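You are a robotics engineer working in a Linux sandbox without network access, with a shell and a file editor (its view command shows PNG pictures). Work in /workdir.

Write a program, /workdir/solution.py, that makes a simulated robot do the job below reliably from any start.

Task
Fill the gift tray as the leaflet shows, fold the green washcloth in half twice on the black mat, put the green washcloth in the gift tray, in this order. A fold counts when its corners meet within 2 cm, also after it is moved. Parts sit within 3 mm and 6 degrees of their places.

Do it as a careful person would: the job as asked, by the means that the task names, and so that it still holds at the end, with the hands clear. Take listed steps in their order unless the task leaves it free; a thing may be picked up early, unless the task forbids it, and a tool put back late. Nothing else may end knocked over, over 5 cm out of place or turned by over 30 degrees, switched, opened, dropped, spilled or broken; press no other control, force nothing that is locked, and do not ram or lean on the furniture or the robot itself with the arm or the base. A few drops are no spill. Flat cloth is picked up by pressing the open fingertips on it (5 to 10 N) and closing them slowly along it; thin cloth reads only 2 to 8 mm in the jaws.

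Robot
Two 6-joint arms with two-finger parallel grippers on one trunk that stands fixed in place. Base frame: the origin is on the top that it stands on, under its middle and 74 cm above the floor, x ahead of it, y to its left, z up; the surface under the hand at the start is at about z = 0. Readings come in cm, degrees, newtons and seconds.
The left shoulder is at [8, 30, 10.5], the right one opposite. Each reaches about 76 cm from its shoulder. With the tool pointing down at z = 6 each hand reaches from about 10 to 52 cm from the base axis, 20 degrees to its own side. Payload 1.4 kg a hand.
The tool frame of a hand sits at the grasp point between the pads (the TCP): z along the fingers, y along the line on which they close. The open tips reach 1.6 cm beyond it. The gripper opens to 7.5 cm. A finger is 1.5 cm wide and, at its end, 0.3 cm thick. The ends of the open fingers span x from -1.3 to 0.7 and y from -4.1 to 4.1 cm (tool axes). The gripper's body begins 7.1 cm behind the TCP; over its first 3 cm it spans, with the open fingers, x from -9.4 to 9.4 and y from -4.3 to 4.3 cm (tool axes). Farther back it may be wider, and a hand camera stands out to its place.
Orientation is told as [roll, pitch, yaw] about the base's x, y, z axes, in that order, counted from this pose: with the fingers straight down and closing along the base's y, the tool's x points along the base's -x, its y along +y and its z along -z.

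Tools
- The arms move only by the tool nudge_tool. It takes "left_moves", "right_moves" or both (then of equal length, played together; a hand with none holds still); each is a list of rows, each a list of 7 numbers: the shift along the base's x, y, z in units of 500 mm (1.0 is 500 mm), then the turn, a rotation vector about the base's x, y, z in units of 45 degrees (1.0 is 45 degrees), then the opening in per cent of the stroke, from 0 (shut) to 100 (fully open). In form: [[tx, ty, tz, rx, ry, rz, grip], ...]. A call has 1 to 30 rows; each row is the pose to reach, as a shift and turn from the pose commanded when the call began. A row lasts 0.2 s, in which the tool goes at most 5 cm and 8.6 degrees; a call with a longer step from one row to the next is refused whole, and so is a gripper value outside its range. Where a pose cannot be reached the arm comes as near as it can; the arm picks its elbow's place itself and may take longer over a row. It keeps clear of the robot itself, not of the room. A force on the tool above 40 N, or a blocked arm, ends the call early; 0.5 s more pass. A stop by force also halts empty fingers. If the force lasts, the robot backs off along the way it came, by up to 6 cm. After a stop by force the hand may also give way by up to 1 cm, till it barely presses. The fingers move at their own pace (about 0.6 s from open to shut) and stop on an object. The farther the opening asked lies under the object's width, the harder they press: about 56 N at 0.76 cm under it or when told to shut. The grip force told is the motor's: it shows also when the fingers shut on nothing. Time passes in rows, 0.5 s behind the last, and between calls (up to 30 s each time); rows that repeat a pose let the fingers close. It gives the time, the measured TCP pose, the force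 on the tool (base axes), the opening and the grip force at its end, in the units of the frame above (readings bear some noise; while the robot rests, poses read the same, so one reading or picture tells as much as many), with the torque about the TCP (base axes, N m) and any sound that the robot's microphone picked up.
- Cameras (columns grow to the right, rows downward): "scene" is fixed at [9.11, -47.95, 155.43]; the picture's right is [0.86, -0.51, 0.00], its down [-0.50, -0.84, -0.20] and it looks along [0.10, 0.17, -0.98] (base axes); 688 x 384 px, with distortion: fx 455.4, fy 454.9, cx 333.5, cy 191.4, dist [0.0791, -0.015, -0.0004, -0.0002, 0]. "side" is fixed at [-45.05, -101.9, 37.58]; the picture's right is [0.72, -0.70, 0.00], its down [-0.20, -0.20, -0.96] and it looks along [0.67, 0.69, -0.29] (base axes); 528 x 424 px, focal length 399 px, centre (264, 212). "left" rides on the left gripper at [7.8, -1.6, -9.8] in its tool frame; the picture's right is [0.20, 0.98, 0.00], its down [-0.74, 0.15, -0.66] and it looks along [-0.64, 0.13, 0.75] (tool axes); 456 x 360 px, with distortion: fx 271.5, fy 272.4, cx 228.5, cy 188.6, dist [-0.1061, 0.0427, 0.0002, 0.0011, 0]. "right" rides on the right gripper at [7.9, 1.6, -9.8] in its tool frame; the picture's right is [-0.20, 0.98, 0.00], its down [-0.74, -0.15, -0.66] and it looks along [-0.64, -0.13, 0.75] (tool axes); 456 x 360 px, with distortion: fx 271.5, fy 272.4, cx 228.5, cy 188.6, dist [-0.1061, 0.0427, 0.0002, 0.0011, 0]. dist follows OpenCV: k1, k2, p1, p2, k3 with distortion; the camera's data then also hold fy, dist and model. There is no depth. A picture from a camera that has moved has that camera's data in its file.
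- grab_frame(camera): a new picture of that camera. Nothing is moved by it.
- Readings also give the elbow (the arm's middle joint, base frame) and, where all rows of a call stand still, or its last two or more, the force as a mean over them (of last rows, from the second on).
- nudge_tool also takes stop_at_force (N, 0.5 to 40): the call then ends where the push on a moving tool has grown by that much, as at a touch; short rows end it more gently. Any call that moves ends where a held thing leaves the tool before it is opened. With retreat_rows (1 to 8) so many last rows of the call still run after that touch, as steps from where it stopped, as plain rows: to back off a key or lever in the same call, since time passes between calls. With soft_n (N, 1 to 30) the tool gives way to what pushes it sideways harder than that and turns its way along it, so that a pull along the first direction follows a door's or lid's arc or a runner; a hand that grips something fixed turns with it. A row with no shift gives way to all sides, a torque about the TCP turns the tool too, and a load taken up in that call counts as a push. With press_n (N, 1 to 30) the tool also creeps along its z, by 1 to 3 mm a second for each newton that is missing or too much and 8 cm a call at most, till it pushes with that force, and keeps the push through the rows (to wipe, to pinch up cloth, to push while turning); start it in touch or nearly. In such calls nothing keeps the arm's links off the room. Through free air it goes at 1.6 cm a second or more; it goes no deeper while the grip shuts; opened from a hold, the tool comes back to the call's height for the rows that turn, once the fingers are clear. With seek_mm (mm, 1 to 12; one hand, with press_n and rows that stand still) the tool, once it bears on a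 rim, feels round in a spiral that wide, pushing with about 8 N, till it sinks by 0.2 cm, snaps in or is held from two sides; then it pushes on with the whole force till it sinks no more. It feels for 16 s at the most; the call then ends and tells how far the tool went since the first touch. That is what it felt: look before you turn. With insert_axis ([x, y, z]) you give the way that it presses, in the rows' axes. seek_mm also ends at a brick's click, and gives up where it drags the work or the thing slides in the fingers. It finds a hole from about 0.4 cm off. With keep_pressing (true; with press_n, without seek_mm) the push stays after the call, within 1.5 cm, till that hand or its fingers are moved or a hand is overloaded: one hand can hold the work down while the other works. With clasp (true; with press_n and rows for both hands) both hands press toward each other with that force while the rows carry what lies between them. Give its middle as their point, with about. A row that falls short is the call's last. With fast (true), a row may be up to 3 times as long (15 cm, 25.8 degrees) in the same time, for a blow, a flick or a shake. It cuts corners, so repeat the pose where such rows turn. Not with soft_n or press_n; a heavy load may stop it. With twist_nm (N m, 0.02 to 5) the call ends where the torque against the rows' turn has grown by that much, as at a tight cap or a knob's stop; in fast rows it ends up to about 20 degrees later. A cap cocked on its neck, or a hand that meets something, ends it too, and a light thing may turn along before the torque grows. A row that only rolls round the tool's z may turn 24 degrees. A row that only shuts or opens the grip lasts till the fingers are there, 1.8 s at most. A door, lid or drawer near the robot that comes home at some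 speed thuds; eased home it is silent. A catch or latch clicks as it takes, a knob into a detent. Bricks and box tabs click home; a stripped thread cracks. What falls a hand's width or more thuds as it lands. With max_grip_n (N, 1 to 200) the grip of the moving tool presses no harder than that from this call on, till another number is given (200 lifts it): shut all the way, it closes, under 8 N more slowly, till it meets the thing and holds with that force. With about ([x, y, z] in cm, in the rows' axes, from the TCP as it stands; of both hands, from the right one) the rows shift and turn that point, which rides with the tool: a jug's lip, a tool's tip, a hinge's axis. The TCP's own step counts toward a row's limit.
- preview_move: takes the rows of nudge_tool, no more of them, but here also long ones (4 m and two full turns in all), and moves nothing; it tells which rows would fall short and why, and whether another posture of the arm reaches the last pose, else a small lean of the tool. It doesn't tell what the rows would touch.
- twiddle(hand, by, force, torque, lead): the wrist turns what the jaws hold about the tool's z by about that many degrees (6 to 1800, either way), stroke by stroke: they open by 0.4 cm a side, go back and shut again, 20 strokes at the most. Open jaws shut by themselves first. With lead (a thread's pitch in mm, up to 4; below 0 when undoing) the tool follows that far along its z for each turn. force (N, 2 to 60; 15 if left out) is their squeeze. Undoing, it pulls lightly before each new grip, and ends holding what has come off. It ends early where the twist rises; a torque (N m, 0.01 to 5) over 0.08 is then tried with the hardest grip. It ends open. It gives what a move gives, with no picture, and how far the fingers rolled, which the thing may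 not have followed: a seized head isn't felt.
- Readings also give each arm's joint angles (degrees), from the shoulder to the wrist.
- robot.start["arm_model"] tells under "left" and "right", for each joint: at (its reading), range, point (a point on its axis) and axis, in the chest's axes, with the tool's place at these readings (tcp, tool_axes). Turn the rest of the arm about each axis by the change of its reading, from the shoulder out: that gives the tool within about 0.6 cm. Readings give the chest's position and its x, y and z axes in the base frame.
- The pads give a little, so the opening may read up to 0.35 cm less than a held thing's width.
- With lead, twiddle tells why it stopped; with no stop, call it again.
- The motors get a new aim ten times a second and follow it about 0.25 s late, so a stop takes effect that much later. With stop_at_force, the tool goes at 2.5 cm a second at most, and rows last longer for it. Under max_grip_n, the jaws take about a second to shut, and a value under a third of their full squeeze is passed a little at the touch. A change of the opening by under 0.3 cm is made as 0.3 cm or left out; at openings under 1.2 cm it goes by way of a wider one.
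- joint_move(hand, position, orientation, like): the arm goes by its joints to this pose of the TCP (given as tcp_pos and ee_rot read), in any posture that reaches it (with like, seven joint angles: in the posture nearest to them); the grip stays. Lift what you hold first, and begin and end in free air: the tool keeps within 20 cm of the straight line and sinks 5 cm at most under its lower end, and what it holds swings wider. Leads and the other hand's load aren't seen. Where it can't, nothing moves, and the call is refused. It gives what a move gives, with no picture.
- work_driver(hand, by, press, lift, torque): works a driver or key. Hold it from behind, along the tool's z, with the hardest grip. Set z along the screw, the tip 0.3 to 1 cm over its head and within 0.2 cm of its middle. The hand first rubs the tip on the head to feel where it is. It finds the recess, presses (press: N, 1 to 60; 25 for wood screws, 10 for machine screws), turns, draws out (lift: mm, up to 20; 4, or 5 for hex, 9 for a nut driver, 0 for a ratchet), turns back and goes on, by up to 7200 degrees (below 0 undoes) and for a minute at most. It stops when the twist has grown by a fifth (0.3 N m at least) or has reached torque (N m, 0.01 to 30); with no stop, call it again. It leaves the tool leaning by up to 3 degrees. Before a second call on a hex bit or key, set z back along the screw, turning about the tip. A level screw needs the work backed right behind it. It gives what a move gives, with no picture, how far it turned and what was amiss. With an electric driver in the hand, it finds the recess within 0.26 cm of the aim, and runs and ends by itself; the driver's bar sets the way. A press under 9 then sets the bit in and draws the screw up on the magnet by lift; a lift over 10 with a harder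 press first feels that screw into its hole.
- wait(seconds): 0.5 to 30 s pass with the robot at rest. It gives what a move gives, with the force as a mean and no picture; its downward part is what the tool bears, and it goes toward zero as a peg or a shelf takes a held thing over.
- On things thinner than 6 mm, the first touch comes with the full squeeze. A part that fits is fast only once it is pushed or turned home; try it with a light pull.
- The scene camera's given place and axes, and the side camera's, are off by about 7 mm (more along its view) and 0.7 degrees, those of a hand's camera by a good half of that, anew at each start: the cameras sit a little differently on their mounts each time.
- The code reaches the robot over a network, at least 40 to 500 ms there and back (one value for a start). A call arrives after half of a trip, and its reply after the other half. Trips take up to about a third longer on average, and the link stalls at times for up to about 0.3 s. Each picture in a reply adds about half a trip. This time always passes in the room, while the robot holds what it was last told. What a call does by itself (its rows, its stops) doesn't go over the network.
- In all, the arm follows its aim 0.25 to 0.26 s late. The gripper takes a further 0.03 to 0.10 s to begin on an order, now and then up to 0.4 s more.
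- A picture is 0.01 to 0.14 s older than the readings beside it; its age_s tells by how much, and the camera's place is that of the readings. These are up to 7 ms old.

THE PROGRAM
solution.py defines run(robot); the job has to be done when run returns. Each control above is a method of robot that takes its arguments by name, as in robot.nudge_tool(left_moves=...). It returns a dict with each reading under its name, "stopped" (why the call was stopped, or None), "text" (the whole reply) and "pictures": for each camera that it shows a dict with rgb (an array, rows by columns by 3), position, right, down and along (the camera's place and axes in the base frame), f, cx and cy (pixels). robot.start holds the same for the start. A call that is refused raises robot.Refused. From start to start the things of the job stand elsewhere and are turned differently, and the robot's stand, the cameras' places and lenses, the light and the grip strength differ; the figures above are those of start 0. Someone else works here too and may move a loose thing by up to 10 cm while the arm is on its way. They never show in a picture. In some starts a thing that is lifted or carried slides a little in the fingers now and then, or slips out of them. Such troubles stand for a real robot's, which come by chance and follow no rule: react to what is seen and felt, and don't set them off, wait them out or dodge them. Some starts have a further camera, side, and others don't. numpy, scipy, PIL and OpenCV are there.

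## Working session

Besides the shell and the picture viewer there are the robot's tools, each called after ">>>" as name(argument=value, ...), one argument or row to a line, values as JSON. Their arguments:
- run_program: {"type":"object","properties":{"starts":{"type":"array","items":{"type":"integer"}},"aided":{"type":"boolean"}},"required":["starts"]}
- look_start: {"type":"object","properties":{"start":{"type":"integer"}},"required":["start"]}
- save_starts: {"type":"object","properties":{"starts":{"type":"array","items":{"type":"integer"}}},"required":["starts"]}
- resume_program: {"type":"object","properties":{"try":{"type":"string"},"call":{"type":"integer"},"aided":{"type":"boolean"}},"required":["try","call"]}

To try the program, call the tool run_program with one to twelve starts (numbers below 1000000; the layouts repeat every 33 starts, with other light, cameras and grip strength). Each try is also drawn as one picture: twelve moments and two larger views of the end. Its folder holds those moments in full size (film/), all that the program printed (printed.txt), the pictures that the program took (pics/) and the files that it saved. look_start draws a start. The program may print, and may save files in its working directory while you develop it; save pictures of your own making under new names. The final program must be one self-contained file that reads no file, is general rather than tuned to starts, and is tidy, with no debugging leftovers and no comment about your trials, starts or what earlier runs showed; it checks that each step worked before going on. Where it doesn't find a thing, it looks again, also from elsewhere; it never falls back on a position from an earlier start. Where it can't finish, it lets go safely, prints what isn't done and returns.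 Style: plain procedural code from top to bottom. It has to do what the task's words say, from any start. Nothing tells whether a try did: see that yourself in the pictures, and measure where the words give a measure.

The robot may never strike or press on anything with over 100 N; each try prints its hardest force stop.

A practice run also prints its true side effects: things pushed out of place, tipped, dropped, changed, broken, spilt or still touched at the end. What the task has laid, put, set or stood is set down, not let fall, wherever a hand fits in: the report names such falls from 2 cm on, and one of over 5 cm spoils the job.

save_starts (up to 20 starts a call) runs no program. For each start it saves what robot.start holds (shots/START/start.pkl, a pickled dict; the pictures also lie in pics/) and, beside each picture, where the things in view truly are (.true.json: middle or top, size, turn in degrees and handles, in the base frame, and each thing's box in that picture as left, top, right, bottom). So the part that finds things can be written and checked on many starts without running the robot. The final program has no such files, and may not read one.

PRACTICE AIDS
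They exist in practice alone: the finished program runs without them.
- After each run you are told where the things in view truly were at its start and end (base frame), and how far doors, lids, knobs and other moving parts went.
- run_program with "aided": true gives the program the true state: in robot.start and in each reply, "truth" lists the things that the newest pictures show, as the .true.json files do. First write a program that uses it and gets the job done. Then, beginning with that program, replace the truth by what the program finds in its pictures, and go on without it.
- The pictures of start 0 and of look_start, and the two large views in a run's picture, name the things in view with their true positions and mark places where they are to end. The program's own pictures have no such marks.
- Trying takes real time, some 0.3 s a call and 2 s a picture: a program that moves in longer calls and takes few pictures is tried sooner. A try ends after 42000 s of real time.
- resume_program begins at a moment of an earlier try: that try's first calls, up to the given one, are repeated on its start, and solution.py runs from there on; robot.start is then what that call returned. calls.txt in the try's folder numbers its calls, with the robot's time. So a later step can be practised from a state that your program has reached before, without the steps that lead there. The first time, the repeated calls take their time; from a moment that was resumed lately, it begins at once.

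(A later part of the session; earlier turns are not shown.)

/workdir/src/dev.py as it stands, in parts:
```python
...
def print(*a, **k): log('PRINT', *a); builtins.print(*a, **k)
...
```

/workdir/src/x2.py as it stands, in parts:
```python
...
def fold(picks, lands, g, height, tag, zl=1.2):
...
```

>>> run_program(
  starts=[0,1,2,4,5,6,7,8,9,13,19,24],
  aided=true,
)

```text
start 0: the program ran to its end; ended at 170 s after 115 calls; force stops 1, the hardest at 40 N; side effects: none; picture: runs/013_start0/film.png
truly, at the start (base frame, cm): votive glass middle [7.7, -47.7, 1.8], turned 134.0 degrees; pink votive candle middle [33.8, -69.8, 3.4], turned -14.0 degrees; votive glass middle [26.7, -51.7, 1.8], turned -12.0 degrees; cream votive candle middle [0.6, -60.6, 3.4], turned -79.0 degrees; votive glass middle [47.1, -71.1, 1.8], turned 94.0 degrees; purple votive candle middle [42.2, -52.3, 3.4], turned -54.0 degrees; votive glass middle [55.6, -55.0, 1.8], turned 164.0 degrees; blue votive candle middle [17.2, -70.5, 3.4], turned 107.0 degrees; green washcloth middle [29.9, 1.4, 0.6], its own corners [[14.9, 15.6, 0.6], [15.6, -12.5, 0.6], [44.0, -12.3, 0.6], [43.3, 15.8, 0.6]], 100% lying open; black mat top [29.8, 1.5, 0.3], turned -90.0 degrees; gift tray top [28.8, -28.4, 0.6], turned -90.0 degrees; probe thermometer middle [9.4, -80.0, 0.9], turned 0.0 degrees; jar lid middle [12.2, -88.8, 8.4], turned -150.0 degrees; candle jar middle [12.2, -88.8, 4.5], turned -150.0 degrees; gift tray middle [28.8, -32.0, 1.4], turned -90.0 degrees; copper tray middle [9.5, -89.5, 0.7], turned -88.0 degrees
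truly, at the end (base frame, cm): votive glass middle [7.7, -47.7, 1.8], turned 134.0 degrees; pink votive candle middle [33.8, -69.8, 3.4], turned -14.0 degrees; votive glass middle [26.7, -51.7, 1.8], turned -12.0 degrees; cream votive candle middle [0.6, -60.6, 3.4], turned -79.0 degrees; votive glass middle [47.1, -71.1, 1.8], turned 94.0 degrees; purple votive candle middle [42.2, -52.3, 3.4], turned -54.0 degrees; votive glass middle [55.6, -55.0, 1.8], turned 164.0 degrees; blue votive candle middle [17.2, -70.5, 3.4], turned 107.0 degrees; green washcloth middle [27.9, -26.3, 1.9], its own corners [[22.3, -32.0, 3.5], [21.8, -33.8, 0.9], [21.5, -33.8, 1.5], [22.8, -33.8, 2.3]], 28% lying open; black mat top [29.8, 1.5, 0.3], turned -90.0 degrees; gift tray top [28.8, -28.4, 0.6], turned -90.0 degrees; gift tray middle [28.8, -32.0, 1.4], turned -90.0 degrees; leaflet middle [56.3, -24.7, 13.3], turned -91.0 degrees; candle lid middle [72.8, -39.0, 8.2], turned 110.0 degrees; finished candle middle [72.8, -39.0, 4.3], turned 110.0 degrees

start 1: the program ran to its end; ended at 174 s after 118 calls; force stops 0; side effects: none; picture: runs/013_start1/film.png
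truly, at the start (base frame, cm): votive glass middle [18.6, -61.1, 1.8], turned -178.0 degrees; pink votive candle middle [31.1, -53.9, 3.4], turned 78.0 degrees; votive glass middle [23.5, -53.9, 1.8], turned -2.0 degrees; cream votive candle middle [37.6, -67.9, 3.4], turned 59.0 degrees; votive glass middle [4.7, -63.2, 1.8], turned 134.0 degrees; purple votive candle middle [21.5, -70.1, 3.4], turned 135.0 degrees; votive glass middle [49.9, -67.6, 1.8], turned 126.0 degrees; blue votive candle middle [44.4, -54.1, 3.4], turned 150.0 degrees; green washcloth middle [29.9, 1.4, 0.6], its own corners [[14.9, 15.6, 0.6], [15.6, -12.5, 0.6], [44.0, -12.3, 0.6], [43.3, 15.8, 0.6]], 100% lying open; black mat top [29.8, 1.5, 0.3], turned -90.0 degrees; gift tray top [28.8, -28.4, 0.6], turned -90.0 degrees; probe thermometer middle [9.4, -80.0, 0.9], turned 0.0 degrees; jar lid middle [12.2, -88.8, 8.4], turned -150.0 degrees; candle jar middle [12.2, -88.8, 4.5], turned -150.0 degrees; copper tray middle [9.5, -89.5, 0.7], turned -88.0 degrees; plastic beaker middle [4.9, -90.0, 3.5], turned -58.0 degrees
truly, at the end (base frame, cm): votive glass middle [18.6, -61.1, 1.8], turned -178.0 degrees; pink votive candle middle [31.1, -53.9, 3.4], turned 78.0 degrees; votive glass middle [23.5, -53.9, 1.8], turned -2.0 degrees; cream votive candle middle [37.6, -67.9, 3.4], turned 59.0 degrees; votive glass middle [4.7, -63.2, 1.8], turned 134.0 degrees; purple votive candle middle [21.5, -70.1, 3.4], turned 135.0 degrees; votive glass middle [49.9, -67.6, 1.8], turned 126.0 degrees; blue votive candle middle [44.4, -54.1, 3.4], turned 150.0 degrees; green washcloth middle [28.3, -27.3, 1.9], its own corners [[23.3, -33.3, 4.1], [22.8, -35.3, 0.9], [22.3, -34.0, 1.5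], [23.4, -35.3, 2.1]], 27% lying open; black mat top [29.8, 1.5, 0.3], turned -90.0 degrees; gift tray top [28.8, -28.4, 0.6], turned -90.0 degrees; gift tray middle [28.8, -32.0, 1.4], turned -90.0 degrees; leaflet middle [56.7, -25.0, 13.3], turned -90.0 degrees

start 2: the program ran to its end; ended at 194 s after 131 calls; force stops 1, the hardest at 40 N; side effects: none; picture: runs/013_start2/film.png
truly, at the start (base frame, cm): votive glass middle [9.1, -58.2, 1.8], turned 98.0 degrees; pink votive candle middle [1.6, -66.6, 3.4], turned 9.0 degrees; votive glass middle [25.5, -62.6, 1.8], turned -44.0 degrees; cream votive candle middle [17.4, -52.9, 3.4], turned 138.0 degrees; votive glass middle [48.6, -56.4, 1.8], turned -52.0 degrees; purple votive candle middle [42.6, -66.8, 3.4], turned -61.0 degrees; votive glass middle [38.4, -51.4, 1.8], turned 173.0 degrees; blue votive candle middle [29.7, -54.4, 3.4], turned 44.0 degrees; green washcloth middle [29.9, 1.4, 0.6], its own corners [[14.9, 15.6, 0.6], [15.6, -12.5, 0.6], [44.0, -12.3, 0.6], [43.3, 15.8, 0.6]], 100% lying open; black mat top [29.8, 1.5, 0.3], turned -90.0 degrees; gift tray top [28.8, -28.4, 0.6], turned -90.0 degrees; probe thermometer middle [9.4, -80.0, 0.9], turned 0.0 degrees; jar lid middle [12.2, -88.8, 8.4], turned -150.0 degrees; candle jar middle [12.2, -88.8, 4.5], turned -150.0 degrees; copper tray middle [9.5, -89.5, 0.7], turned -88.0 degrees; plastic beaker middle [4.9, -90.0, 3.5], turned -58.0 degrees
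truly, at the end (base frame, cm): votive glass middle [9.1, -58.2, 1.8], turned 98.0 degrees; pink votive candle middle [1.6, -66.6, 3.4], turned 9.0 degrees; votive glass middle [25.5, -62.6, 1.8], turned -44.0 degrees; cream votive candle middle [17.4, -52.9, 3.4], turned 138.0 degrees; votive glass middle [48.6, -56.4, 1.8], turned -52.0 degrees; purple votive candle middle [42.6, -66.8, 3.4], turned -61.0 degrees; votive glass middle [38.4, -51.4, 1.8], turned 173.0 degrees; blue votive candle middle [29.7, -54.4, 3.4], turned 44.0 degrees; green washcloth middle [27.6, -26.9, 1.9], its own corners [[23.1, -33.2, 3.1], [22.9, -35.6, 1.3], [22.3, -35.4, 1.9], [24.0, -34.7, 2.7]], 28% lying open; black mat top [29.8, 1.5, 0.3], turned -90.0 degrees; gift tray top [28.8, -28.4, 0.6], turned -90.0 degrees; gift tray middle [28.8, -32.0, 1.4], turned -90.0 degrees; leaflet middle [56.7, -25.0, 13.3], turned -90.0 degrees; candle lid middle [72.8, -39.0, 8.2], turned 110.0 degrees

start 4: the program ran to its end; ended at 251 s after 128 calls; force stops 2, the hardest at 40 N; side effects: none; picture: runs/013_start4/film.png
truly, at the start (base frame, cm): votive glass middle [38.4, -58.1, 1.8], turned 178.0 degrees; pink votive candle middle [18.3, -58.5, 3.4], turned -116.0 degrees; votive glass middle [27.6, -54.5, 1.8], turned 91.0 degrees; cream votive candle middle [10.5, -67.3, 3.4], turned 68.0 degrees; votive glass middle [32.3, -68.3, 1.8], turned -134.0 degrees; purple votive candle middle [0.5, -45.8, 3.4], turned 48.0 degrees; votive glass middle [49.9, -64.0, 1.8], turned 133.0 degrees; blue votive candle middle [46.8, -55.6, 3.4], turned -12.0 degrees; green washcloth middle [29.9, 1.4, 0.6], its own corners [[14.9, 15.6, 0.6], [15.6, -12.5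, 0.6], [44.0, -12.3, 0.6], [43.3, 15.8, 0.6]], 100% lying open; black mat top [29.8, 1.5, 0.3], turned -90.0 degrees; gift tray top [28.8, -28.4, 0.6], turned -90.0 degrees; probe thermometer middle [9.4, -80.0, 0.9], turned 0.0 degrees; jar lid middle [12.2, -88.8, 8.4], turned -150.0 degrees; candle jar middle [12.2, -88.8, 4.5], turned -150.0 degrees; gift tray middle [28.8, -32.0, 1.4], turned -90.0 degrees; copper tray middle [9.5, -89.5, 0.7], turned -88.0 degrees
truly, at the end (base frame, cm): votive glass middle [38.4, -58.1, 1.8], turned 178.0 degrees; pink votive candle middle [18.3, -58.5, 3.4], turned -116.0 degrees; votive glass middle [27.6, -54.5, 1.8], turned 91.0 degrees; cream votive candle middle [10.5, -67.3, 3.4], turned 68.0 degrees; votive glass middle [32.3, -68.3, 1.8], turned -134.0 degrees; purple votive candle middle [0.5, -45.8, 3.4], turned 48.0 degrees; votive glass middle [49.9, -64.0, 1.8], turned 133.0 degrees; blue votive candle middle [46.8, -55.6, 3.4], turned -12.0 degrees; green washcloth middle [26.4, -24.6, 2.1], its own corners [[20.9, -29.5, 3.9], [22.7, -34.3, 0.9], [22.5, -34.0, 1.7], [23.2, -32.0, 2.8]], 29% lying open; black mat top [29.8, 1.5, 0.3], turned -90.0 degrees; gift tray top [28.8, -28.4, 0.6], turned -90.0 degrees; gift tray middle [28.8, -32.0, 1.4], turned -90.0 degrees; leaflet middle [56.7, -25.0, 13.3], turned -90.0 degrees; candle lid middle [72.8, -39.0, 8.2], turned 110.0 degrees; finished candle middle [72.8, -39.0, 4.3], turned 110.0 degrees

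start 5: the program ran to its end; ended at 196 s after 128 calls; force stops 1, the hardest at 40 N; side effects: none; picture: runs/013_start5/film.png
truly, at the start (base frame, cm): votive glass middle [11.6, -52.6, 1.8], turned 13.0 degrees; pink votive candle middle [46.2, -62.8, 3.4], turned 101.0 degrees; votive glass middle [7.1, -68.6, 1.8], turned 125.0 degrees; cream votive candle middle [4.0, -57.5, 3.4], turned -178.0 degrees; votive glass middle [36.8, -61.2, 1.8], turned -93.0 degrees; purple votive candle middle [43.3, -51.9, 3.4], turned -59.0 degrees; votive glass middle [28.4, -51.6, 1.8], turned -54.0 degrees; blue votive candle middle [36.7, -68.7, 3.4], turned -7.0 degrees; green washcloth middle [29.9, 1.4, 0.6], its own corners [[14.9, 15.6, 0.6], [15.6, -12.5, 0.6], [44.0, -12.3, 0.6], [43.3, 15.8, 0.6]], 100% lying open; black mat top [29.8, 1.5, 0.3], turned -90.0 degrees; gift tray top [28.8, -28.4, 0.6], turned -90.0 degrees; probe thermometer middle [9.4, -80.0, 0.9], turned 0.0 degrees; jar lid middle [12.2, -88.8, 8.4], turned -150.0 degrees; candle jar middle [12.2, -88.8, 4.5], turned -150.0 degrees; copper tray middle [9.5, -89.5, 0.7], turned -88.0 degrees; plastic beaker middle [4.9, -90.0, 3.5], turned -58.0 degrees
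truly, at the end (base frame, cm): votive glass middle [11.6, -52.6, 1.8], turned 13.0 degrees; pink votive candle middle [46.2, -62.8, 3.4], turned 101.0 degrees; votive glass middle [7.1, -68.6, 1.8], turned 125.0 degrees; cream votive candle middle [4.0, -57.5, 3.4], turned -178.0 degrees; votive glass middle [36.8, -61.2, 1.8], turned -93.0 degrees; purple votive candle middle [43.3, -51.9, 3.4], turned -59.0 degrees; votive glass middle [28.4, -51.6, 1.8], turned -54.0 degrees; blue votive candle middle [36.7, -68.7, 3.4], turned -7.0 degrees; green washcloth middle [25.6, -24.5, 2.2], its own corners [[21.5, -30.5, 4.5], [22.1, -34.2, 1.1], [22.2, -33.5, 1.6], [22.9, -32.6, 3.0]], 28% lying open; black mat top [29.8, 1.5, 0.3], turned -90.0 degrees; gift tray top [28.8, -28.4, 0.6], turned -90.0 degrees; gift tray middle [28.8, -32.0, 1.4], turned -90.0 degrees; leaflet middle [56.7, -25.0, 13.3], turned -90.0 degrees; candle lid middle [72.8, -39.0, 8.2], turned 110.0 degrees

start 6: the program ran to its end; ended at 205 s after 130 calls; force stops 0; side effects: none; picture: runs/013_start6/film.png
truly, at the start (base frame, cm): votive glass middle [4.0, -52.3, 1.8], turned -139.0 degrees; pink votive candle middle [17.9, -57.4, 3.4], turned 171.0 degrees; votive glass middle [14.0, -69.7, 1.8], turned -167.0 degrees; cream votive candle middle [30.6, -65.8, 3.4], turned -22.0 degrees; votive glass middle [45.8, -52.8, 1.8], turned 134.0 degrees; purple votive candle middle [41.5, -61.1, 3.4], turned -179.0 degrees; votive glass middle [59.2, -58.8, 1.8], turned 82.0 degrees; blue votive candle middle [33.8, -53.7, 3.4], turned 147.0 degrees; green washcloth middle [29.9, 1.4, 0.6], its own corners [[14.9, 15.6, 0.6], [15.6, -12.5, 0.6], [44.0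, -12.3, 0.6], [43.3, 15.8, 0.6]], 100% lying open; black mat top [29.8, 1.5, 0.3], turned -90.0 degrees; gift tray top [28.8, -28.4, 0.6], turned -90.0 degrees; probe thermometer middle [9.4, -80.0, 0.9], turned 0.0 degrees; jar lid middle [12.2, -88.8, 8.4], turned -150.0 degrees; candle jar middle [12.2, -88.8, 4.5], turned -150.0 degrees; copper tray middle [9.5, -89.5, 0.7], turned -88.0 degrees; plastic beaker middle [4.9, -90.0, 3.5], turned -58.0 degrees
truly, at the end (base frame, cm): votive glass middle [4.0, -52.3, 1.8], turned -139.0 degrees; pink votive candle middle [17.9, -57.4, 3.4], turned 171.0 degrees; votive glass middle [14.0, -69.7, 1.8], turned -167.0 degrees; cream votive candle middle [30.6, -65.8, 3.4], turned -22.0 degrees; votive glass middle [45.8, -52.8, 1.8], turned 134.0 degrees; purple votive candle middle [41.5, -61.1, 3.4], turned -179.0 degrees; votive glass middle [59.2, -58.8, 1.8], turned 82.0 degrees; blue votive candle middle [33.8, -53.7, 3.4], turned 147.0 degrees; green washcloth middle [26.3, -26.7, 2.0], its own corners [[21.0, -31.5, 4.5], [21.3, -35.0, 1.4], [20.6, -33.8, 1.7], [20.9, -33.7, 2.6]], 27% lying open; black mat top [29.8, 1.5, 0.3], turned -90.0 degrees; gift tray top [28.8, -28.4, 0.6], turned -90.0 degrees; gift tray middle [28.8, -32.0, 1.4], turned -90.0 degrees; leaflet middle [56.4, -25.6, 13.3], turned -91.0 degrees

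start 7: the program ran to its end; ended at 206 s after 127 calls; force stops 0; side effects: none; picture: runs/013_start7/film.png
truly, at the start (base frame, cm): votive glass middle [7.6, -49.4, 1.8], turned 15.0 degrees; pink votive candle middle [24.3, -59.5, 3.4], turned -118.0 degrees; votive glass middle [12.1, -61.0, 1.8], turned 4.0 degrees; cream votive candle middle [12.7, -69.1, 3.4], turned -143.0 degrees; votive glass middle [36.8, -55.9, 1.8], turned 22.0 degrees; purple votive candle middle [45.4, -64.7, 3.4], turned 74.0 degrees; votive glass middle [44.8, -55.3, 1.8], turned 179.0 degrees; blue votive candle middle [32.1, -69.5, 3.4], turned -28.0 degrees; green washcloth middle [29.9, 1.4, 0.6], its own corners [[14.9, 15.6, 0.6], [15.6, -12.5, 0.6], [44.0, -12.3, 0.6], [43.3, 15.8, 0.6]], 100% lying open; black mat top [29.8, 1.5, 0.3], turned -90.0 degrees; gift tray top [28.8, -28.4, 0.6], turned -90.0 degrees; probe thermometer middle [9.4, -80.0, 0.9], turned 0.0 degrees; jar lid middle [12.2, -88.8, 8.4], turned -150.0 degrees; candle jar middle [12.2, -88.8, 4.5], turned -150.0 degrees; copper tray middle [9.5, -89.5, 0.7], turned -88.0 degrees; plastic beaker middle [4.9, -90.0, 3.5], turned -58.0 degrees
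truly, at the end (base frame, cm): votive glass middle [7.6, -49.4, 1.8], turned 15.0 degrees; pink votive candle middle [24.3, -59.5, 3.4], turned -118.0 degrees; votive glass middle [12.1, -61.0, 1.8], turned 4.0 degrees; cream votive candle middle [12.7, -69.1, 3.4], turned -143.0 degrees; votive glass middle [36.8, -55.9, 1.8], turned 22.0 degrees; purple votive candle middle [45.4, -64.7, 3.4], turned 74.0 degrees; votive glass middle [44.8, -55.3, 1.8], turned 179.0 degrees; blue votive candle middle [32.1, -69.5, 3.4], turned -28.0 degrees; green washcloth middle [25.9, -25.5, 2.2], its own corners [[21.9, -31.5, 4.0], [22.5, -35.8, 0.9], [21.6, -32.0, 1.5], [23.0, -33.7, 2.3]], 28% lying open; black mat top [29.8, 1.5, 0.3], turned -90.0 degrees; gift tray top [28.8, -28.4, 0.6], turned -90.0 degrees; gift tray middle [28.8, -32.0, 1.4], turned -90.0 degrees; leaflet middle [56.7, -25.0, 13.3], turned -90.0 degrees; candle lid middle [72.8, -39.0, 8.2], turned 110.0 degrees

start 8: the program ran to its end; ended at 181 s after 114 calls; force stops 1, the hardest at 40 N; side effects: none; picture: runs/013_start8/film.png
truly, at the start (base frame, cm): votive glass middle [23.3, -69.3, 1.8], turned -24.0 degrees; pink votive candle middle [9.8, -55.6, 3.4], turned 87.0 degrees; votive glass middle [25.9, -51.5, 1.8], turned 64.0 degrees; cream votive candle middle [0.4, -43.3, 3.4], turned 121.0 degrees; votive glass middle [1.1, -61.5, 1.8], turned 84.0 degrees; purple votive candle middle [34.1, -51.8, 3.4], turned 17.0 degrees; votive glass middle [48.1, -71.1, 1.8], turned 167.0 degrees; blue votive candle middle [41.9, -56.6, 3.4], turned -45.0 degrees; green washcloth middle [29.9, 1.4, 0.6], its own corners [[14.9, 15.6, 0.6], [15.6, -12.5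, 0.6], [44.0, -12.3, 0.6], [43.3, 15.8, 0.6]], 100% lying open; black mat top [29.8, 1.5, 0.3], turned -90.0 degrees; gift tray top [28.8, -28.4, 0.6], turned -90.0 degrees; probe thermometer middle [9.4, -80.0, 0.9], turned 0.0 degrees; jar lid middle [12.2, -88.8, 8.4], turned -150.0 degrees; candle jar middle [12.2, -88.8, 4.5], turned -150.0 degrees; gift tray middle [28.8, -32.0, 1.4], turned -90.0 degrees; copper tray middle [9.5, -89.5, 0.7], turned -88.0 degrees
truly, at the end (base frame, cm): votive glass middle [23.3, -69.3, 1.8], turned -24.0 degrees; pink votive candle middle [9.8, -55.6, 3.4], turned 87.0 degrees; votive glass middle [25.9, -51.5, 1.8], turned 64.0 degrees; cream votive candle middle [0.4, -43.3, 3.4], turned 121.0 degrees; votive glass middle [1.1, -61.5, 1.8], turned 84.0 degrees; purple votive candle middle [34.1, -51.8, 3.4], turned 17.0 degrees; votive glass middle [48.1, -71.1, 1.8], turned 167.0 degrees; blue votive candle middle [41.9, -56.6, 3.4], turned -45.0 degrees; green washcloth middle [28.7, -27.3, 2.0], its own corners [[22.6, -32.4, 4.0], [22.1, -34.6, 1.0], [22.0, -32.9, 1.6], [22.4, -34.3, 2.3]], 26% lying open; black mat top [29.8, 1.5, 0.3], turned -90.0 degrees; gift tray top [28.8, -28.4, 0.6], turned -90.0 degrees; gift tray middle [28.8, -32.0, 1.4], turned -90.0 degrees; leaflet middle [56.7, -25.0, 13.3], turned -90.0 degrees; candle lid middle [72.8, -39.0, 8.2], turned 110.0 degrees

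start 9: the program ran to its end; ended at 206 s after 135 calls; force stops 0; side effects: none; picture: runs/013_start9/film.png
truly, at the start (base frame, cm): votive glass middle [5.9, -63.2, 1.8], turned -97.0 degrees; pink votive candle middle [30.2, -59.1, 3.4], turned -178.0 degrees; votive glass middle [33.0, -66.5, 1.8], turned -140.0 degrees; cream votive candle middle [4.7, -43.1, 3.4], turned -55.0 degrees; votive glass middle [2.0, -52.2, 1.8], turned 96.0 degrees; purple votive candle middle [40.8, -68.4, 3.4], turned -91.0 degrees; votive glass middle [45.3, -53.0, 1.8], turned 72.0 degrees; blue votive candle middle [17.1, -56.5, 3.4], turned 179.0 degrees; green washcloth middle [29.9, 1.4, 0.6], its own corners [[14.9, 15.6, 0.6], [15.6, -12.5, 0.6], [44.0, -12.3, 0.6], [43.3, 15.8, 0.6]], 100% lying open; black mat top [29.8, 1.5, 0.3], turned -90.0 degrees; gift tray top [28.8, -28.4, 0.6], turned -90.0 degrees; gift tray middle [28.8, -32.0, 1.4], turned -90.0 degrees; leaflet middle [56.7, -25.0, 13.3], turned -90.0 degrees; candle lid middle [72.8, -39.0, 8.2], turned 110.0 degrees; finished candle middle [72.8, -39.0, 4.3], turned 110.0 degrees; waxed wick middle [72.0, -55.9, 6.5], turned 90.0 degrees
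truly, at the end (base frame, cm): votive glass middle [5.9, -63.2, 1.8], turned -97.0 degrees; pink votive candle middle [30.2, -59.1, 3.4], turned -178.0 degrees; votive glass middle [33.0, -66.5, 1.8], turned -140.0 degrees; cream votive candle middle [4.7, -43.1, 3.4], turned -55.0 degrees; votive glass middle [2.0, -52.2, 1.8], turned 96.0 degrees; purple votive candle middle [40.8, -68.4, 3.4], turned -91.0 degrees; votive glass middle [45.3, -53.0, 1.8], turned 72.0 degrees; blue votive candle middle [17.1, -56.5, 3.4], turned 179.0 degrees; green washcloth middle [27.5, -26.2, 1.9], its own corners [[22.9, -32.2, 2.9], [22.8, -35.2, 0.9], [22.3, -34.9, 1.9], [23.7, -33.4, 2.5]], 28% lying open; black mat top [29.8, 1.5, 0.3], turned -90.0 degrees; gift tray top [28.8, -28.4, 0.6], turned -90.0 degrees; gift tray middle [28.8, -32.0, 1.4], turned -90.0 degrees; leaflet middle [56.7, -25.0, 13.3], turned -90.0 degrees; candle lid middle [72.8, -39.0, 8.2], turned 110.0 degrees

start 13: the program ran to its end; ended at 127 s after 63 calls; force stops 0; side effects: none; picture: runs/013_start13/film.png
truly, at the start (base frame, cm): votive glass middle [11.4, -13.8, 1.8], turned 115.0 degrees; pink votive candle middle [21.2, -30.0, 3.4], turned 126.0 degrees; votive glass middle [27.4, -20.6, 1.8], turned 86.0 degrees; cream votive candle middle [40.4, -20.9, 3.4], turned -73.0 degrees; votive glass middle [54.9, -22.4, 1.8], turned 16.0 degrees; purple votive candle middle [33.2, -41.9, 3.4], turned 178.0 degrees; votive glass middle [31.2, -30.9, 1.8], turned 52.0 degrees; blue votive candle middle [22.0, -37.7, 3.4], turned 178.0 degrees; green washcloth middle [29.9, 31.4, 0.6], its own corners [[14.9, 45.6, 0.6], [15.6, 17.5, 0.6], [44.0,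 17.7, 0.6], [43.3, 45.8, 0.6]], 100% lying open; black mat top [29.8, 31.5, 0.3], turned -90.0 degrees; gift tray top [28.8, 1.6, 0.6], turned -90.0 degrees; leaflet middle [56.3, 6.6, 13.3], turned -91.0 degrees; gift tray middle [28.8, -2.0, 1.4], turned -90.0 degrees; waxed wick middle [72.0, -30.7, 6.5], turned 90.0 degrees; waxed wick middle [72.0, -25.9, 6.5], turned 90.0 degrees; waxed wick middle [72.0, -35.5, 6.5], turned 90.0 degrees
truly, at the end (base frame, cm): votive glass middle [11.4, -13.8, 1.8], turned 115.0 degrees; pink votive candle middle [21.2, -30.0, 3.4], turned 126.0 degrees; votive glass middle [27.4, -20.6, 1.8], turned 86.0 degrees; cream votive candle middle [40.4, -20.9, 3.4], turned -73.0 degrees; votive glass middle [54.9, -22.4, 1.8], turned 16.0 degrees; purple votive candle middle [33.2, -41.9, 3.4], turned 178.0 degrees; votive glass middle [31.2, -30.9, 1.8], turned 52.0 degrees; blue votive candle middle [22.0, -37.7, 3.4], turned 178.0 degrees; green washcloth middle [29.9, 31.1, 0.6], its own corners [[15.1, 45.7, 0.6], [15.6, 17.5, 0.6], [43.6, 16.8, 0.6], [43.4, 44.8, 0.6]], 100% lying open; black mat top [29.8, 31.5, 0.3], turned -90.0 degrees; gift tray top [28.8, 1.6, 0.6], turned -90.0 degrees; gift tray middle [28.8, -2.0, 1.4], turned -90.0 degrees; jar lid middle [12.2, -58.8, 8.4], turned -150.0 degrees; probe thermometer middle [9.4, -50.0, 0.9], turned 0.0 degrees; candle jar middle [12.2, -58.8, 4.5], turned -150.0 degrees; measuring jug middle [30.8, -65.0, 5.8], turned -110.0 degrees
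EXC CLOTH_SIZE / 2 + UP * MAT_SIZE[2]), 1)))
                          ~~~~~~~~~~^^^^^^^^^^^^^^^^^^^^^^^^^^^^^^^^^^^^^^^^^^^^^^^^^^^^^^^^^^^^^^^^^^^^^^^^
  File "solution.py", line 1625, in first_fold
    raise GiveUp('the washcloth cannot be pinched')
<run_path>.GiveUp: the washcloth cannot be pinched

start 19: the program ran to its end; ended at 225 s after 124 calls; force stops 0; side effects: none; picture: runs/013_start19/film.png
truly, at the start (base frame, cm): votive glass middle [35.7, -24.2, 1.8], turned 9.0 degrees; pink votive candle middle [19.0, -39.6, 3.4], turned 53.0 degrees; votive glass middle [44.7, -40.7, 1.8], turned -91.0 degrees; cream votive candle middle [49.3, -26.6, 3.4], turned 111.0 degrees; votive glass middle [24.9, -22.3, 1.8], turned 18.0 degrees; purple votive candle middle [16.7, -24.6, 3.4], turned 151.0 degrees; votive glass middle [11.7, -13.1, 1.8], turned 172.0 degrees; blue votive candle middle [-4.0, -13.9, 3.4], turned -118.0 degrees; green washcloth middle [29.9, 31.4, 0.6], its own corners [[14.9, 45.6, 0.6], [15.6, 17.5, 0.6], [44.0, 17.7, 0.6], [43.3, 45.8, 0.6]], 100% lying open; black mat top [29.8, 31.5, 0.3], turned -90.0 degrees; gift tray top [28.8, 1.6, 0.6], turned -90.0 degrees; gift tray middle [28.8, -2.0, 1.4], turned -90.0 degrees; leaflet middle [56.7, 5.0, 13.3], turned -90.0 degrees; waxed wick middle [72.0, -30.7, 6.5], turned 90.0 degrees; waxed wick middle [72.0, -25.9, 6.5], turned 90.0 degrees; waxed wick middle [72.0, -35.5, 6.5], turned 90.0 degrees
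truly, at the end (base frame, cm): votive glass middle [35.7, -24.2, 1.8], turned 9.0 degrees; pink votive candle middle [19.0, -39.6, 3.4], turned 53.0 degrees; votive glass middle [44.7, -40.7, 1.8], turned -91.0 degrees; cream votive candle middle [49.3, -26.6, 3.4], turned 111.0 degrees; votive glass middle [24.9, -22.3, 1.8], turned 18.0 degrees; purple votive candle middle [16.7, -24.6, 3.4], turned 151.0 degrees; votive glass middle [11.7, -13.1, 1.8], turned 172.0 degrees; blue votive candle middle [-4.0, -13.9, 3.4], turned -118.0 degrees; green washcloth middle [28.3, 1.5, 1.9], its own corners [[22.8, -3.2, 4.4], [22.7, -6.4, 1.3], [21.4, -4.2, 1.3], [22.4, -5.1, 2.2]], 28% lying open; black mat top [29.8, 31.5, 0.3], turned -90.0 degrees; gift tray top [28.8, 1.6, 0.6], turned -90.0 degrees; gift tray middle [28.8, -2.0, 1.4], turned -90.0 degrees; jar lid middle [12.2, -58.8, 8.4], turned -150.0 degrees; probe thermometer middle [9.4, -50.0, 0.9], turned 0.0 degrees; candle jar middle [12.2, -58.8, 4.5], turned -150.0 degrees; leaflet middle [56.7, 5.0, 13.3], turned -90.0 degrees

start 24: the program ran to its end; ended at 202 s after 105 calls; force stops 0; side effects: none; picture: runs/013_start24/film.png
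truly, at the start (base frame, cm): votive glass middle [41.0, -30.2, 1.8], turned -65.0 degrees; pink votive candle middle [24.4, -38.7, 3.4], turned -125.0 degrees; votive glass middle [58.9, -28.3, 1.8], turned 29.0 degrees; cream votive candle middle [9.3, -12.8, 3.4], turned 41.0 degrees; votive glass middle [33.8, -42.2, 1.8], turned 137.0 degrees; purple votive candle middle [50.1, -20.2, 3.4], turned 82.0 degrees; votive glass middle [41.8, -22.2, 1.8], turned 89.0 degrees; blue votive candle middle [26.7, -23.9, 3.4], turned -41.0 degrees; green washcloth middle [30.2, 30.5, 0.6], its own corners [[15.0, 44.4, 0.6], [16.2, 16.3, 0.6], [44.5, 17.1, 0.6], [43.4, 45.2, 0.6]], 100% lying open; black mat top [29.8, 31.5, 0.3], turned -90.0 degrees; gift tray top [28.8, 1.6, 0.6], turned -90.0 degrees; gift tray middle [28.8, -2.0, 1.4], turned -90.0 degrees; leaflet middle [56.7, 5.0, 13.3], turned -90.0 degrees; waxed wick middle [72.0, -30.7, 6.5], turned 90.0 degrees; waxed wick middle [72.0, -25.9, 6.5], turned 90.0 degrees; waxed wick middle [72.0, -35.5, 6.5], turned 90.0 degrees
truly, at the end (base frame, cm): votive glass middle [41.0, -30.2, 1.8], turned -65.0 degrees; pink votive candle middle [24.4, -38.7, 3.4], turned -125.0 degrees; votive glass middle [58.9, -28.3, 1.8], turned 29.0 degrees; cream votive candle middle [9.3, -12.8, 3.4], turned 41.0 degrees; votive glass middle [33.8, -42.2, 1.8], turned 137.0 degrees; purple votive candle middle [50.1, -20.2, 3.4], turned 82.0 degrees; votive glass middle [41.8, -22.2, 1.8], turned 89.0 degrees; blue votive candle middle [26.7, -23.9, 3.4], turned -41.0 degrees; green washcloth middle [30.7, 30.7, 0.6], its own corners [[15.1, 44.3, 0.6], [17.9, 16.2, 0.6], [44.5, 18.0, 1.5], [43.0, 45.0, 0.6]], 100%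 lying open; black mat top [29.8, 31.5, 0.3], turned -90.0 degrees; gift tray top [28.8, 1.6, 0.6], turned -90.0 degrees; gift tray middle [28.8, -2.0, 1.4], turned -90.0 degrees; jar lid middle [12.2, -58.8, 8.4], turned -150.0 degrees; probe thermometer middle [9.4, -50.0, 0.9], turned 0.0 degrees; candle jar middle [12.2, -58.8, 4.5], turned -150.0 degrees; measuring jug middle [30.8, -65.0, 5.8], turned -110.0 degrees
EXC CLOTH_SIZE / 2 + UP * MAT_SIZE[2]), 1)))
                          ~~~~~~~~~~^^^^^^^^^^^^^^^^^^^^^^^^^^^^^^^^^^^^^^^^^^^^^^^^^^^^^^^^^^^^^^^^^^^^^^^^
  File "solution.py", line 1625, in first_fold
    raise GiveUp('the washcloth cannot be pinched')
<run_path>.GiveUp: the washcloth cannot be pinched
```

```bash
cd /workdir
cat > t28.py <<'E'
import sys,re,glob,numpy as np
np.set_printoptions(precision=1,suppress=True,linewidth=200)
for d in sorted(glob.glob('runs/%s_*'%sys.argv[1]),key=lambda d:int(d.split('start')[1])):
    o=[]; seen=set(); gaps=[]
    for l in open(d+'/out.txt'):
        if l.startswith('pinched'): gaps.append('/'.join(re.findall(r'\]\), ([\d.]+)\)',l)))
        if l.startswith('SEEN') and l[5] in'24' and 'TRUE' in l:
            c=np.array(eval(l.split('TRUE')[1].split('f1')[0])); tag=l[5]
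            if tag=='2': o.append('g %s F1 L%s R%s'%(' '.join(gaps),(c[3]-c[0])[:2],(c[2]-c[1])[:2]))
            else: o.append('g %s F2 %s %s'%(' '.join(gaps),(c[[0,2,3]]-c[1])[:,:2].ravel(),l.split('all')[1].strip()))
            gaps=[]
        if l.startswith('PRINT'): o.append(l.strip())
    print(d.split('start')[1],*o[:int(sys.argv[2])],*gaps*(not o))
E
python3 t28.py 013 2; grep -h RES runs/013*/out.txt | sort | sed 's/  */ /g;s/RES //'
```

```text
0 g 0.34/0.36 F1 L[-0.1 -0.7] R[-0.1 -0.3] g 0.72 F2 [ 0.   0.4 -0.4  0.1 -0.1 -1.3] 1.7
1 g 0.55/0.37 F1 L[-0.2 -0.8] R[-0.1 -0.5] g 0.74 F2 [ 0.1  0.1 -0.4  0.  -0.3 -1.4] 1.6
2 g 0.34/0.36 F1 L[-0.1 -0.8] R[ 0.1 -0.2] g 0.73 F2 [ 0.2  0.4 -0.1  0.  -0.1 -1.1] 1.5
4 g 0.34/0.54 F1 L[-0.2 -0.7] R[ 0.  -0.3] g 0.7 F2 [-0.3  0.5 -0.2  0.  -0.6 -1. ] 1.5
5 g 0.52/0.56 F1 L[-0.1 -0.8] R[ 0.1 -0.3] g 0.7 F2 [-0.1  0.5 -0.2  0.1 -0.3 -1. ] 1.5
6 g 0.54/0.55 F1 L[-0.3 -0.8] R[-0.2 -0.4] g 0.87 F2 [-0.1  0.1 -0.5 -0.1 -0.4 -1.4] 1.5
7 g 0.35/0.53 F1 L[-0.4 -0.8] R[-0.1 -0.2] g 0.7 F2 [ 0.1  0.3 -0.5  0.2 -0.5 -1.2] 1.6
8 g 0.56/0.37 F1 L[ 0.3 -1.3] R[0.  0.1] g 0.99 F2 [-0.3  0.3 -0.3  0.1 -0.3 -1.1] 1.4
9 g 0.45/0.38 F1 L[-0.2 -0.9] R[ 0.  -0.3] g 0.7 F2 [ 0.7 -0.1 -0.1 -0.5  0.2 -0.9] 0.9
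13
19 g 0.37/0.44 F1 L[-0.2 -1.1] R[-0.5  0.7] g 0.66 F2 [-0.4  1.1 -0.7  0.5 -0.9  0. ] 1.2
24 0.62/0.25 0.62/0.28 0.62/0.25 0.65/0.28
v0 k0 s7 gap 1.08 spread 1.6 -> 2.3 d [-0.8 0.3 1. -0.7 -0.4 0.4 0.1 0. ] z [4. 0.6 1.1 1.3]
v0 k1 s6 gap 1.10 spread 2.0 -> 3.1 d [-0.8 0.7 1.1 -0.8 -0. -0.2 -0.3 0.3] z [3.9 0.6 1.2 2.1]
v0 k2 s5 gap 0.88 spread 3.2 -> 4.9 d [ 0.3 0.9 -0.3 -0.7 -0.3 -0.4 0.2 0.1] z [5.5 0.6 1.6 2.7]
v0 k2 s9 gap 1.00 spread 2.2 -> 2.7 d [ 0.1 0.4 0. -0. -0.7 -0.7 0.6 0.3] z [3.4 0.6 1.1 2.1]
v0 k3 s4 gap 0.00 spread 5.2 -> 5.1 d [-1.6 -0.2 0.6 0.2 0.6 0. 0.4 -0.1] z [3.9 0.9 1.7 2.8]
v1 k0 s1 gap 0.67 spread 1.6 -> 1.7 d [-0.1 0.5 -0.3 -1.1 0. 0.3 0.4 0.3] z [4.1 0.6 1.2 1.5]
v1 k0 s8 gap 0.81 spread 1.4 -> 2.1 d [ 0. 0.5 -0.1 -1.3 0.1 0.2 -0.1 0.5] z [3.3 0.6 1.3 1.7]
v1 k1 s0 gap 0.68 spread 1.7 -> 1.7 d [ 0.5 0.3 -0.4 -0.6 -0.4 0. 0.4 0.3] z [4.4 0.8 2.5 2.9]
v1 k1 s9 gap 0.65 spread 1.4 -> 2.2 d [ 0.3 0.4 -0.2 -1.1 0.3 0.4 -0.3 0.3] z [5.6 1.2 2.1 3.6]
v1 k2 s6 gap 0.95 spread 3.1 -> 3.9 d [ 0.2 0.2 0.2 -0.6 -0.1 0. -0.3 0.3] z [4.2 0.8 1.5 2.3]
v1 k3 s19 gap 0.00 spread 2.0 -> 3.2 d [ 0.2 0.5 -0.1 -1. -0.1 0.1 -0.1 0.6] z [4.4 1.3 1.3 2.2]
v1 k3 s5 gap 0.00 spread 4.9 -> 3.7 d [-1.3 -0.3 0.3 0.8 0.7 -1.3 0.5 0.7] z [4.5 1.1 1.6 3. ]
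v2 k0 s2 gap 1.12 spread 1.5 -> 1.7 d [-0.8 0.1 0.8 -0.4 -0.2 0. 0.1 0.1] z [3.7 0.6 2. 2.5]
v2 k0 s9 gap 1.10 spread 0.9 -> 1.4 d [-0.5 0.5 -0. -0.2 0.1 -0.5 0.5 0.2] z [3.3 0.6 1. 1.7]
v2 k1 s1 gap 0.94 spread 1.7 -> 2.2 d [ 0.1 0.2 -0.1 -0.2 -0.2 0. 0.2 -0.1] z [4. 0.6 2. 2.9]
v2 k2 s0 gap 1.01 spread 1.7 -> 2.0 d [-0.2 0.3 0. -0.3 0. -0.4 0.2 0.4] z [3. 0.6 1.4 2.3]
v2 k2 s19 gap 1.00 spread 3.0 -> 2.0 d [ 0.7 -0.1 -0.6 0.8 -0.4 0. 0.4 -0.7] z [4.8 0.6 1.9 2.8]
v2 k3 s2 gap 0.00 spread 2.5 -> 2.4 d [-0.3 -0. -0.1 0.1 0.3 -0.2 0.1 0.2] z [3.1 1.3 1.9 2.7]
v2 k3 s6 gap 0.00 spread 3.9 -> 3.5 d [ 0.5 -0.1 -0.6 0. -0.2 0.1 0.3 -0. ] z [4.5 1.4 1.7 2.6]
v2 k3 s9 gap 0.00 spread 2.7 -> 3.0 d [-0.4 0.2 0.3 -0.3 0. -0. 0. 0.3] z [2.9 0.9 1.9 2.5]
v3 k0 s4 gap 0.77 spread 1.5 -> 2.8 d [-0.3 0.6 0.5 -1.5 -0.1 0.5 -0.2 0.5] z [3.8 1.1 1.4 1.9]
v3 k1 s19 gap 0.94 spread 2.0 -> 3.0 d [-0.3 0. 0.6 -0.7 -0.2 0.6 -0.1 0. ] z [3.4 0.6 0.6 1.3]
v3 k1 s2 gap 0.95 spread 1.7 -> 3.1 d [-0. 1. 0.5 -0.6 -0.4 -0.4 0.1 0.2] z [4.7 0.6 0.7 2. ]
v3 k3 s0 gap 0.00 spread 2.0 -> 2.0 d [-0.2 0.1 0. 0.2 0.1 -0.4 0.1 -0.1] z [3.5 0.9 1.5 2.3]
v3 k3 s7 gap 0.00 spread 4.0 -> 4.3 d [-1. 0.4 0.6 -0.1 -0.2 -0.3 0.7 -0.1] z [4. 0.9 1.5 2.3]
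v4 k0 s19 gap 1.05 spread 1.2 -> 2.0 d [-0.2 0.4 0. -0.4 -0.1 -0.2 0.3 0.1] z [3.4 0.6 1.6 2.2]
v4 k0 s5 gap 1.22 spread 1.5 -> 1.6 d [ 0. 0.3 0.1 -0.5 -0.2 -0.1 0.1 0.2] z [3.5 0.6 1.4 2. ]
v4 k1 s4 gap 0.85 spread 2.8 -> 4.4 d [ 0.4 0.6 -0.5 -1.2 -0.2 0.5 0.2 0.1] z [4.6 0.6 1.2 1.9]
v4 k2 s2 gap 1.29 spread 3.1 -> 2.5 d [ 0.9 -0.1 -1.4 -0.1 -0.4 -0.2 0.8 0.5] z [3.3 1.1 1.6 2.3]
v4 k2 s7 gap 0.84 spread 3.1 -> 4.0 d [ 0.5 0.3 -0.4 -0.8 0.1 0.2 -0. 0.2] z [3.4 0.6 1.2 2. ]
v5 k0 s6 gap 0.72 spread 1.5 -> 2.0 d [ 0. 0.7 -0.6 -0.5 0.2 -0.5 0.4 0.2] z [2.9 0.6 1.3 1.9]
v5 k1 s5 gap 0.70 spread 1.6 -> 3.2 d [ 0.3 0.6 -0.3 -1.3 -0.1 0.7 0.2 -0.1] z [5.2 0.6 1.2 1.7]
v5 k1 s7 gap 0.70 spread 2.3 -> 3.1 d [ 0.7 0.2 -1.1 -1.2 0.2 0.5 0.3 0.4] z [3.5 1.1 1. 1.8]
v5 k2 s4 gap 0.34 spread 4.4 -> 5.2 d [ 0. 1.3 -0.5 0.5 -0.2 -2.7 0.7 0.8] z [3.6 0.6 1.4 1.8]
v5 k2 s8 gap 0.81 spread 2.1 -> 2.7 d [ 0.1 0.2 -0. -0.4 -0.2 0.2 0.1 -0.1] z [3.8 0.6 1.8 2.6]
v5 k3 s1 gap 0.00 spread 2.2 -> 2.1 d [ 0.1 0. 0.1 0.1 -0.2 -0.2 -0. 0. ] z [4.1 0.9 1.5 2.1]
v5 k3 s8 gap 0.00 spread 2.7 -> 2.3 d [ 0.3 -0.1 -0.3 0.4 -0.1 -0.1 0.2 -0.3] z [4. 1. 1.6 2.3]
```

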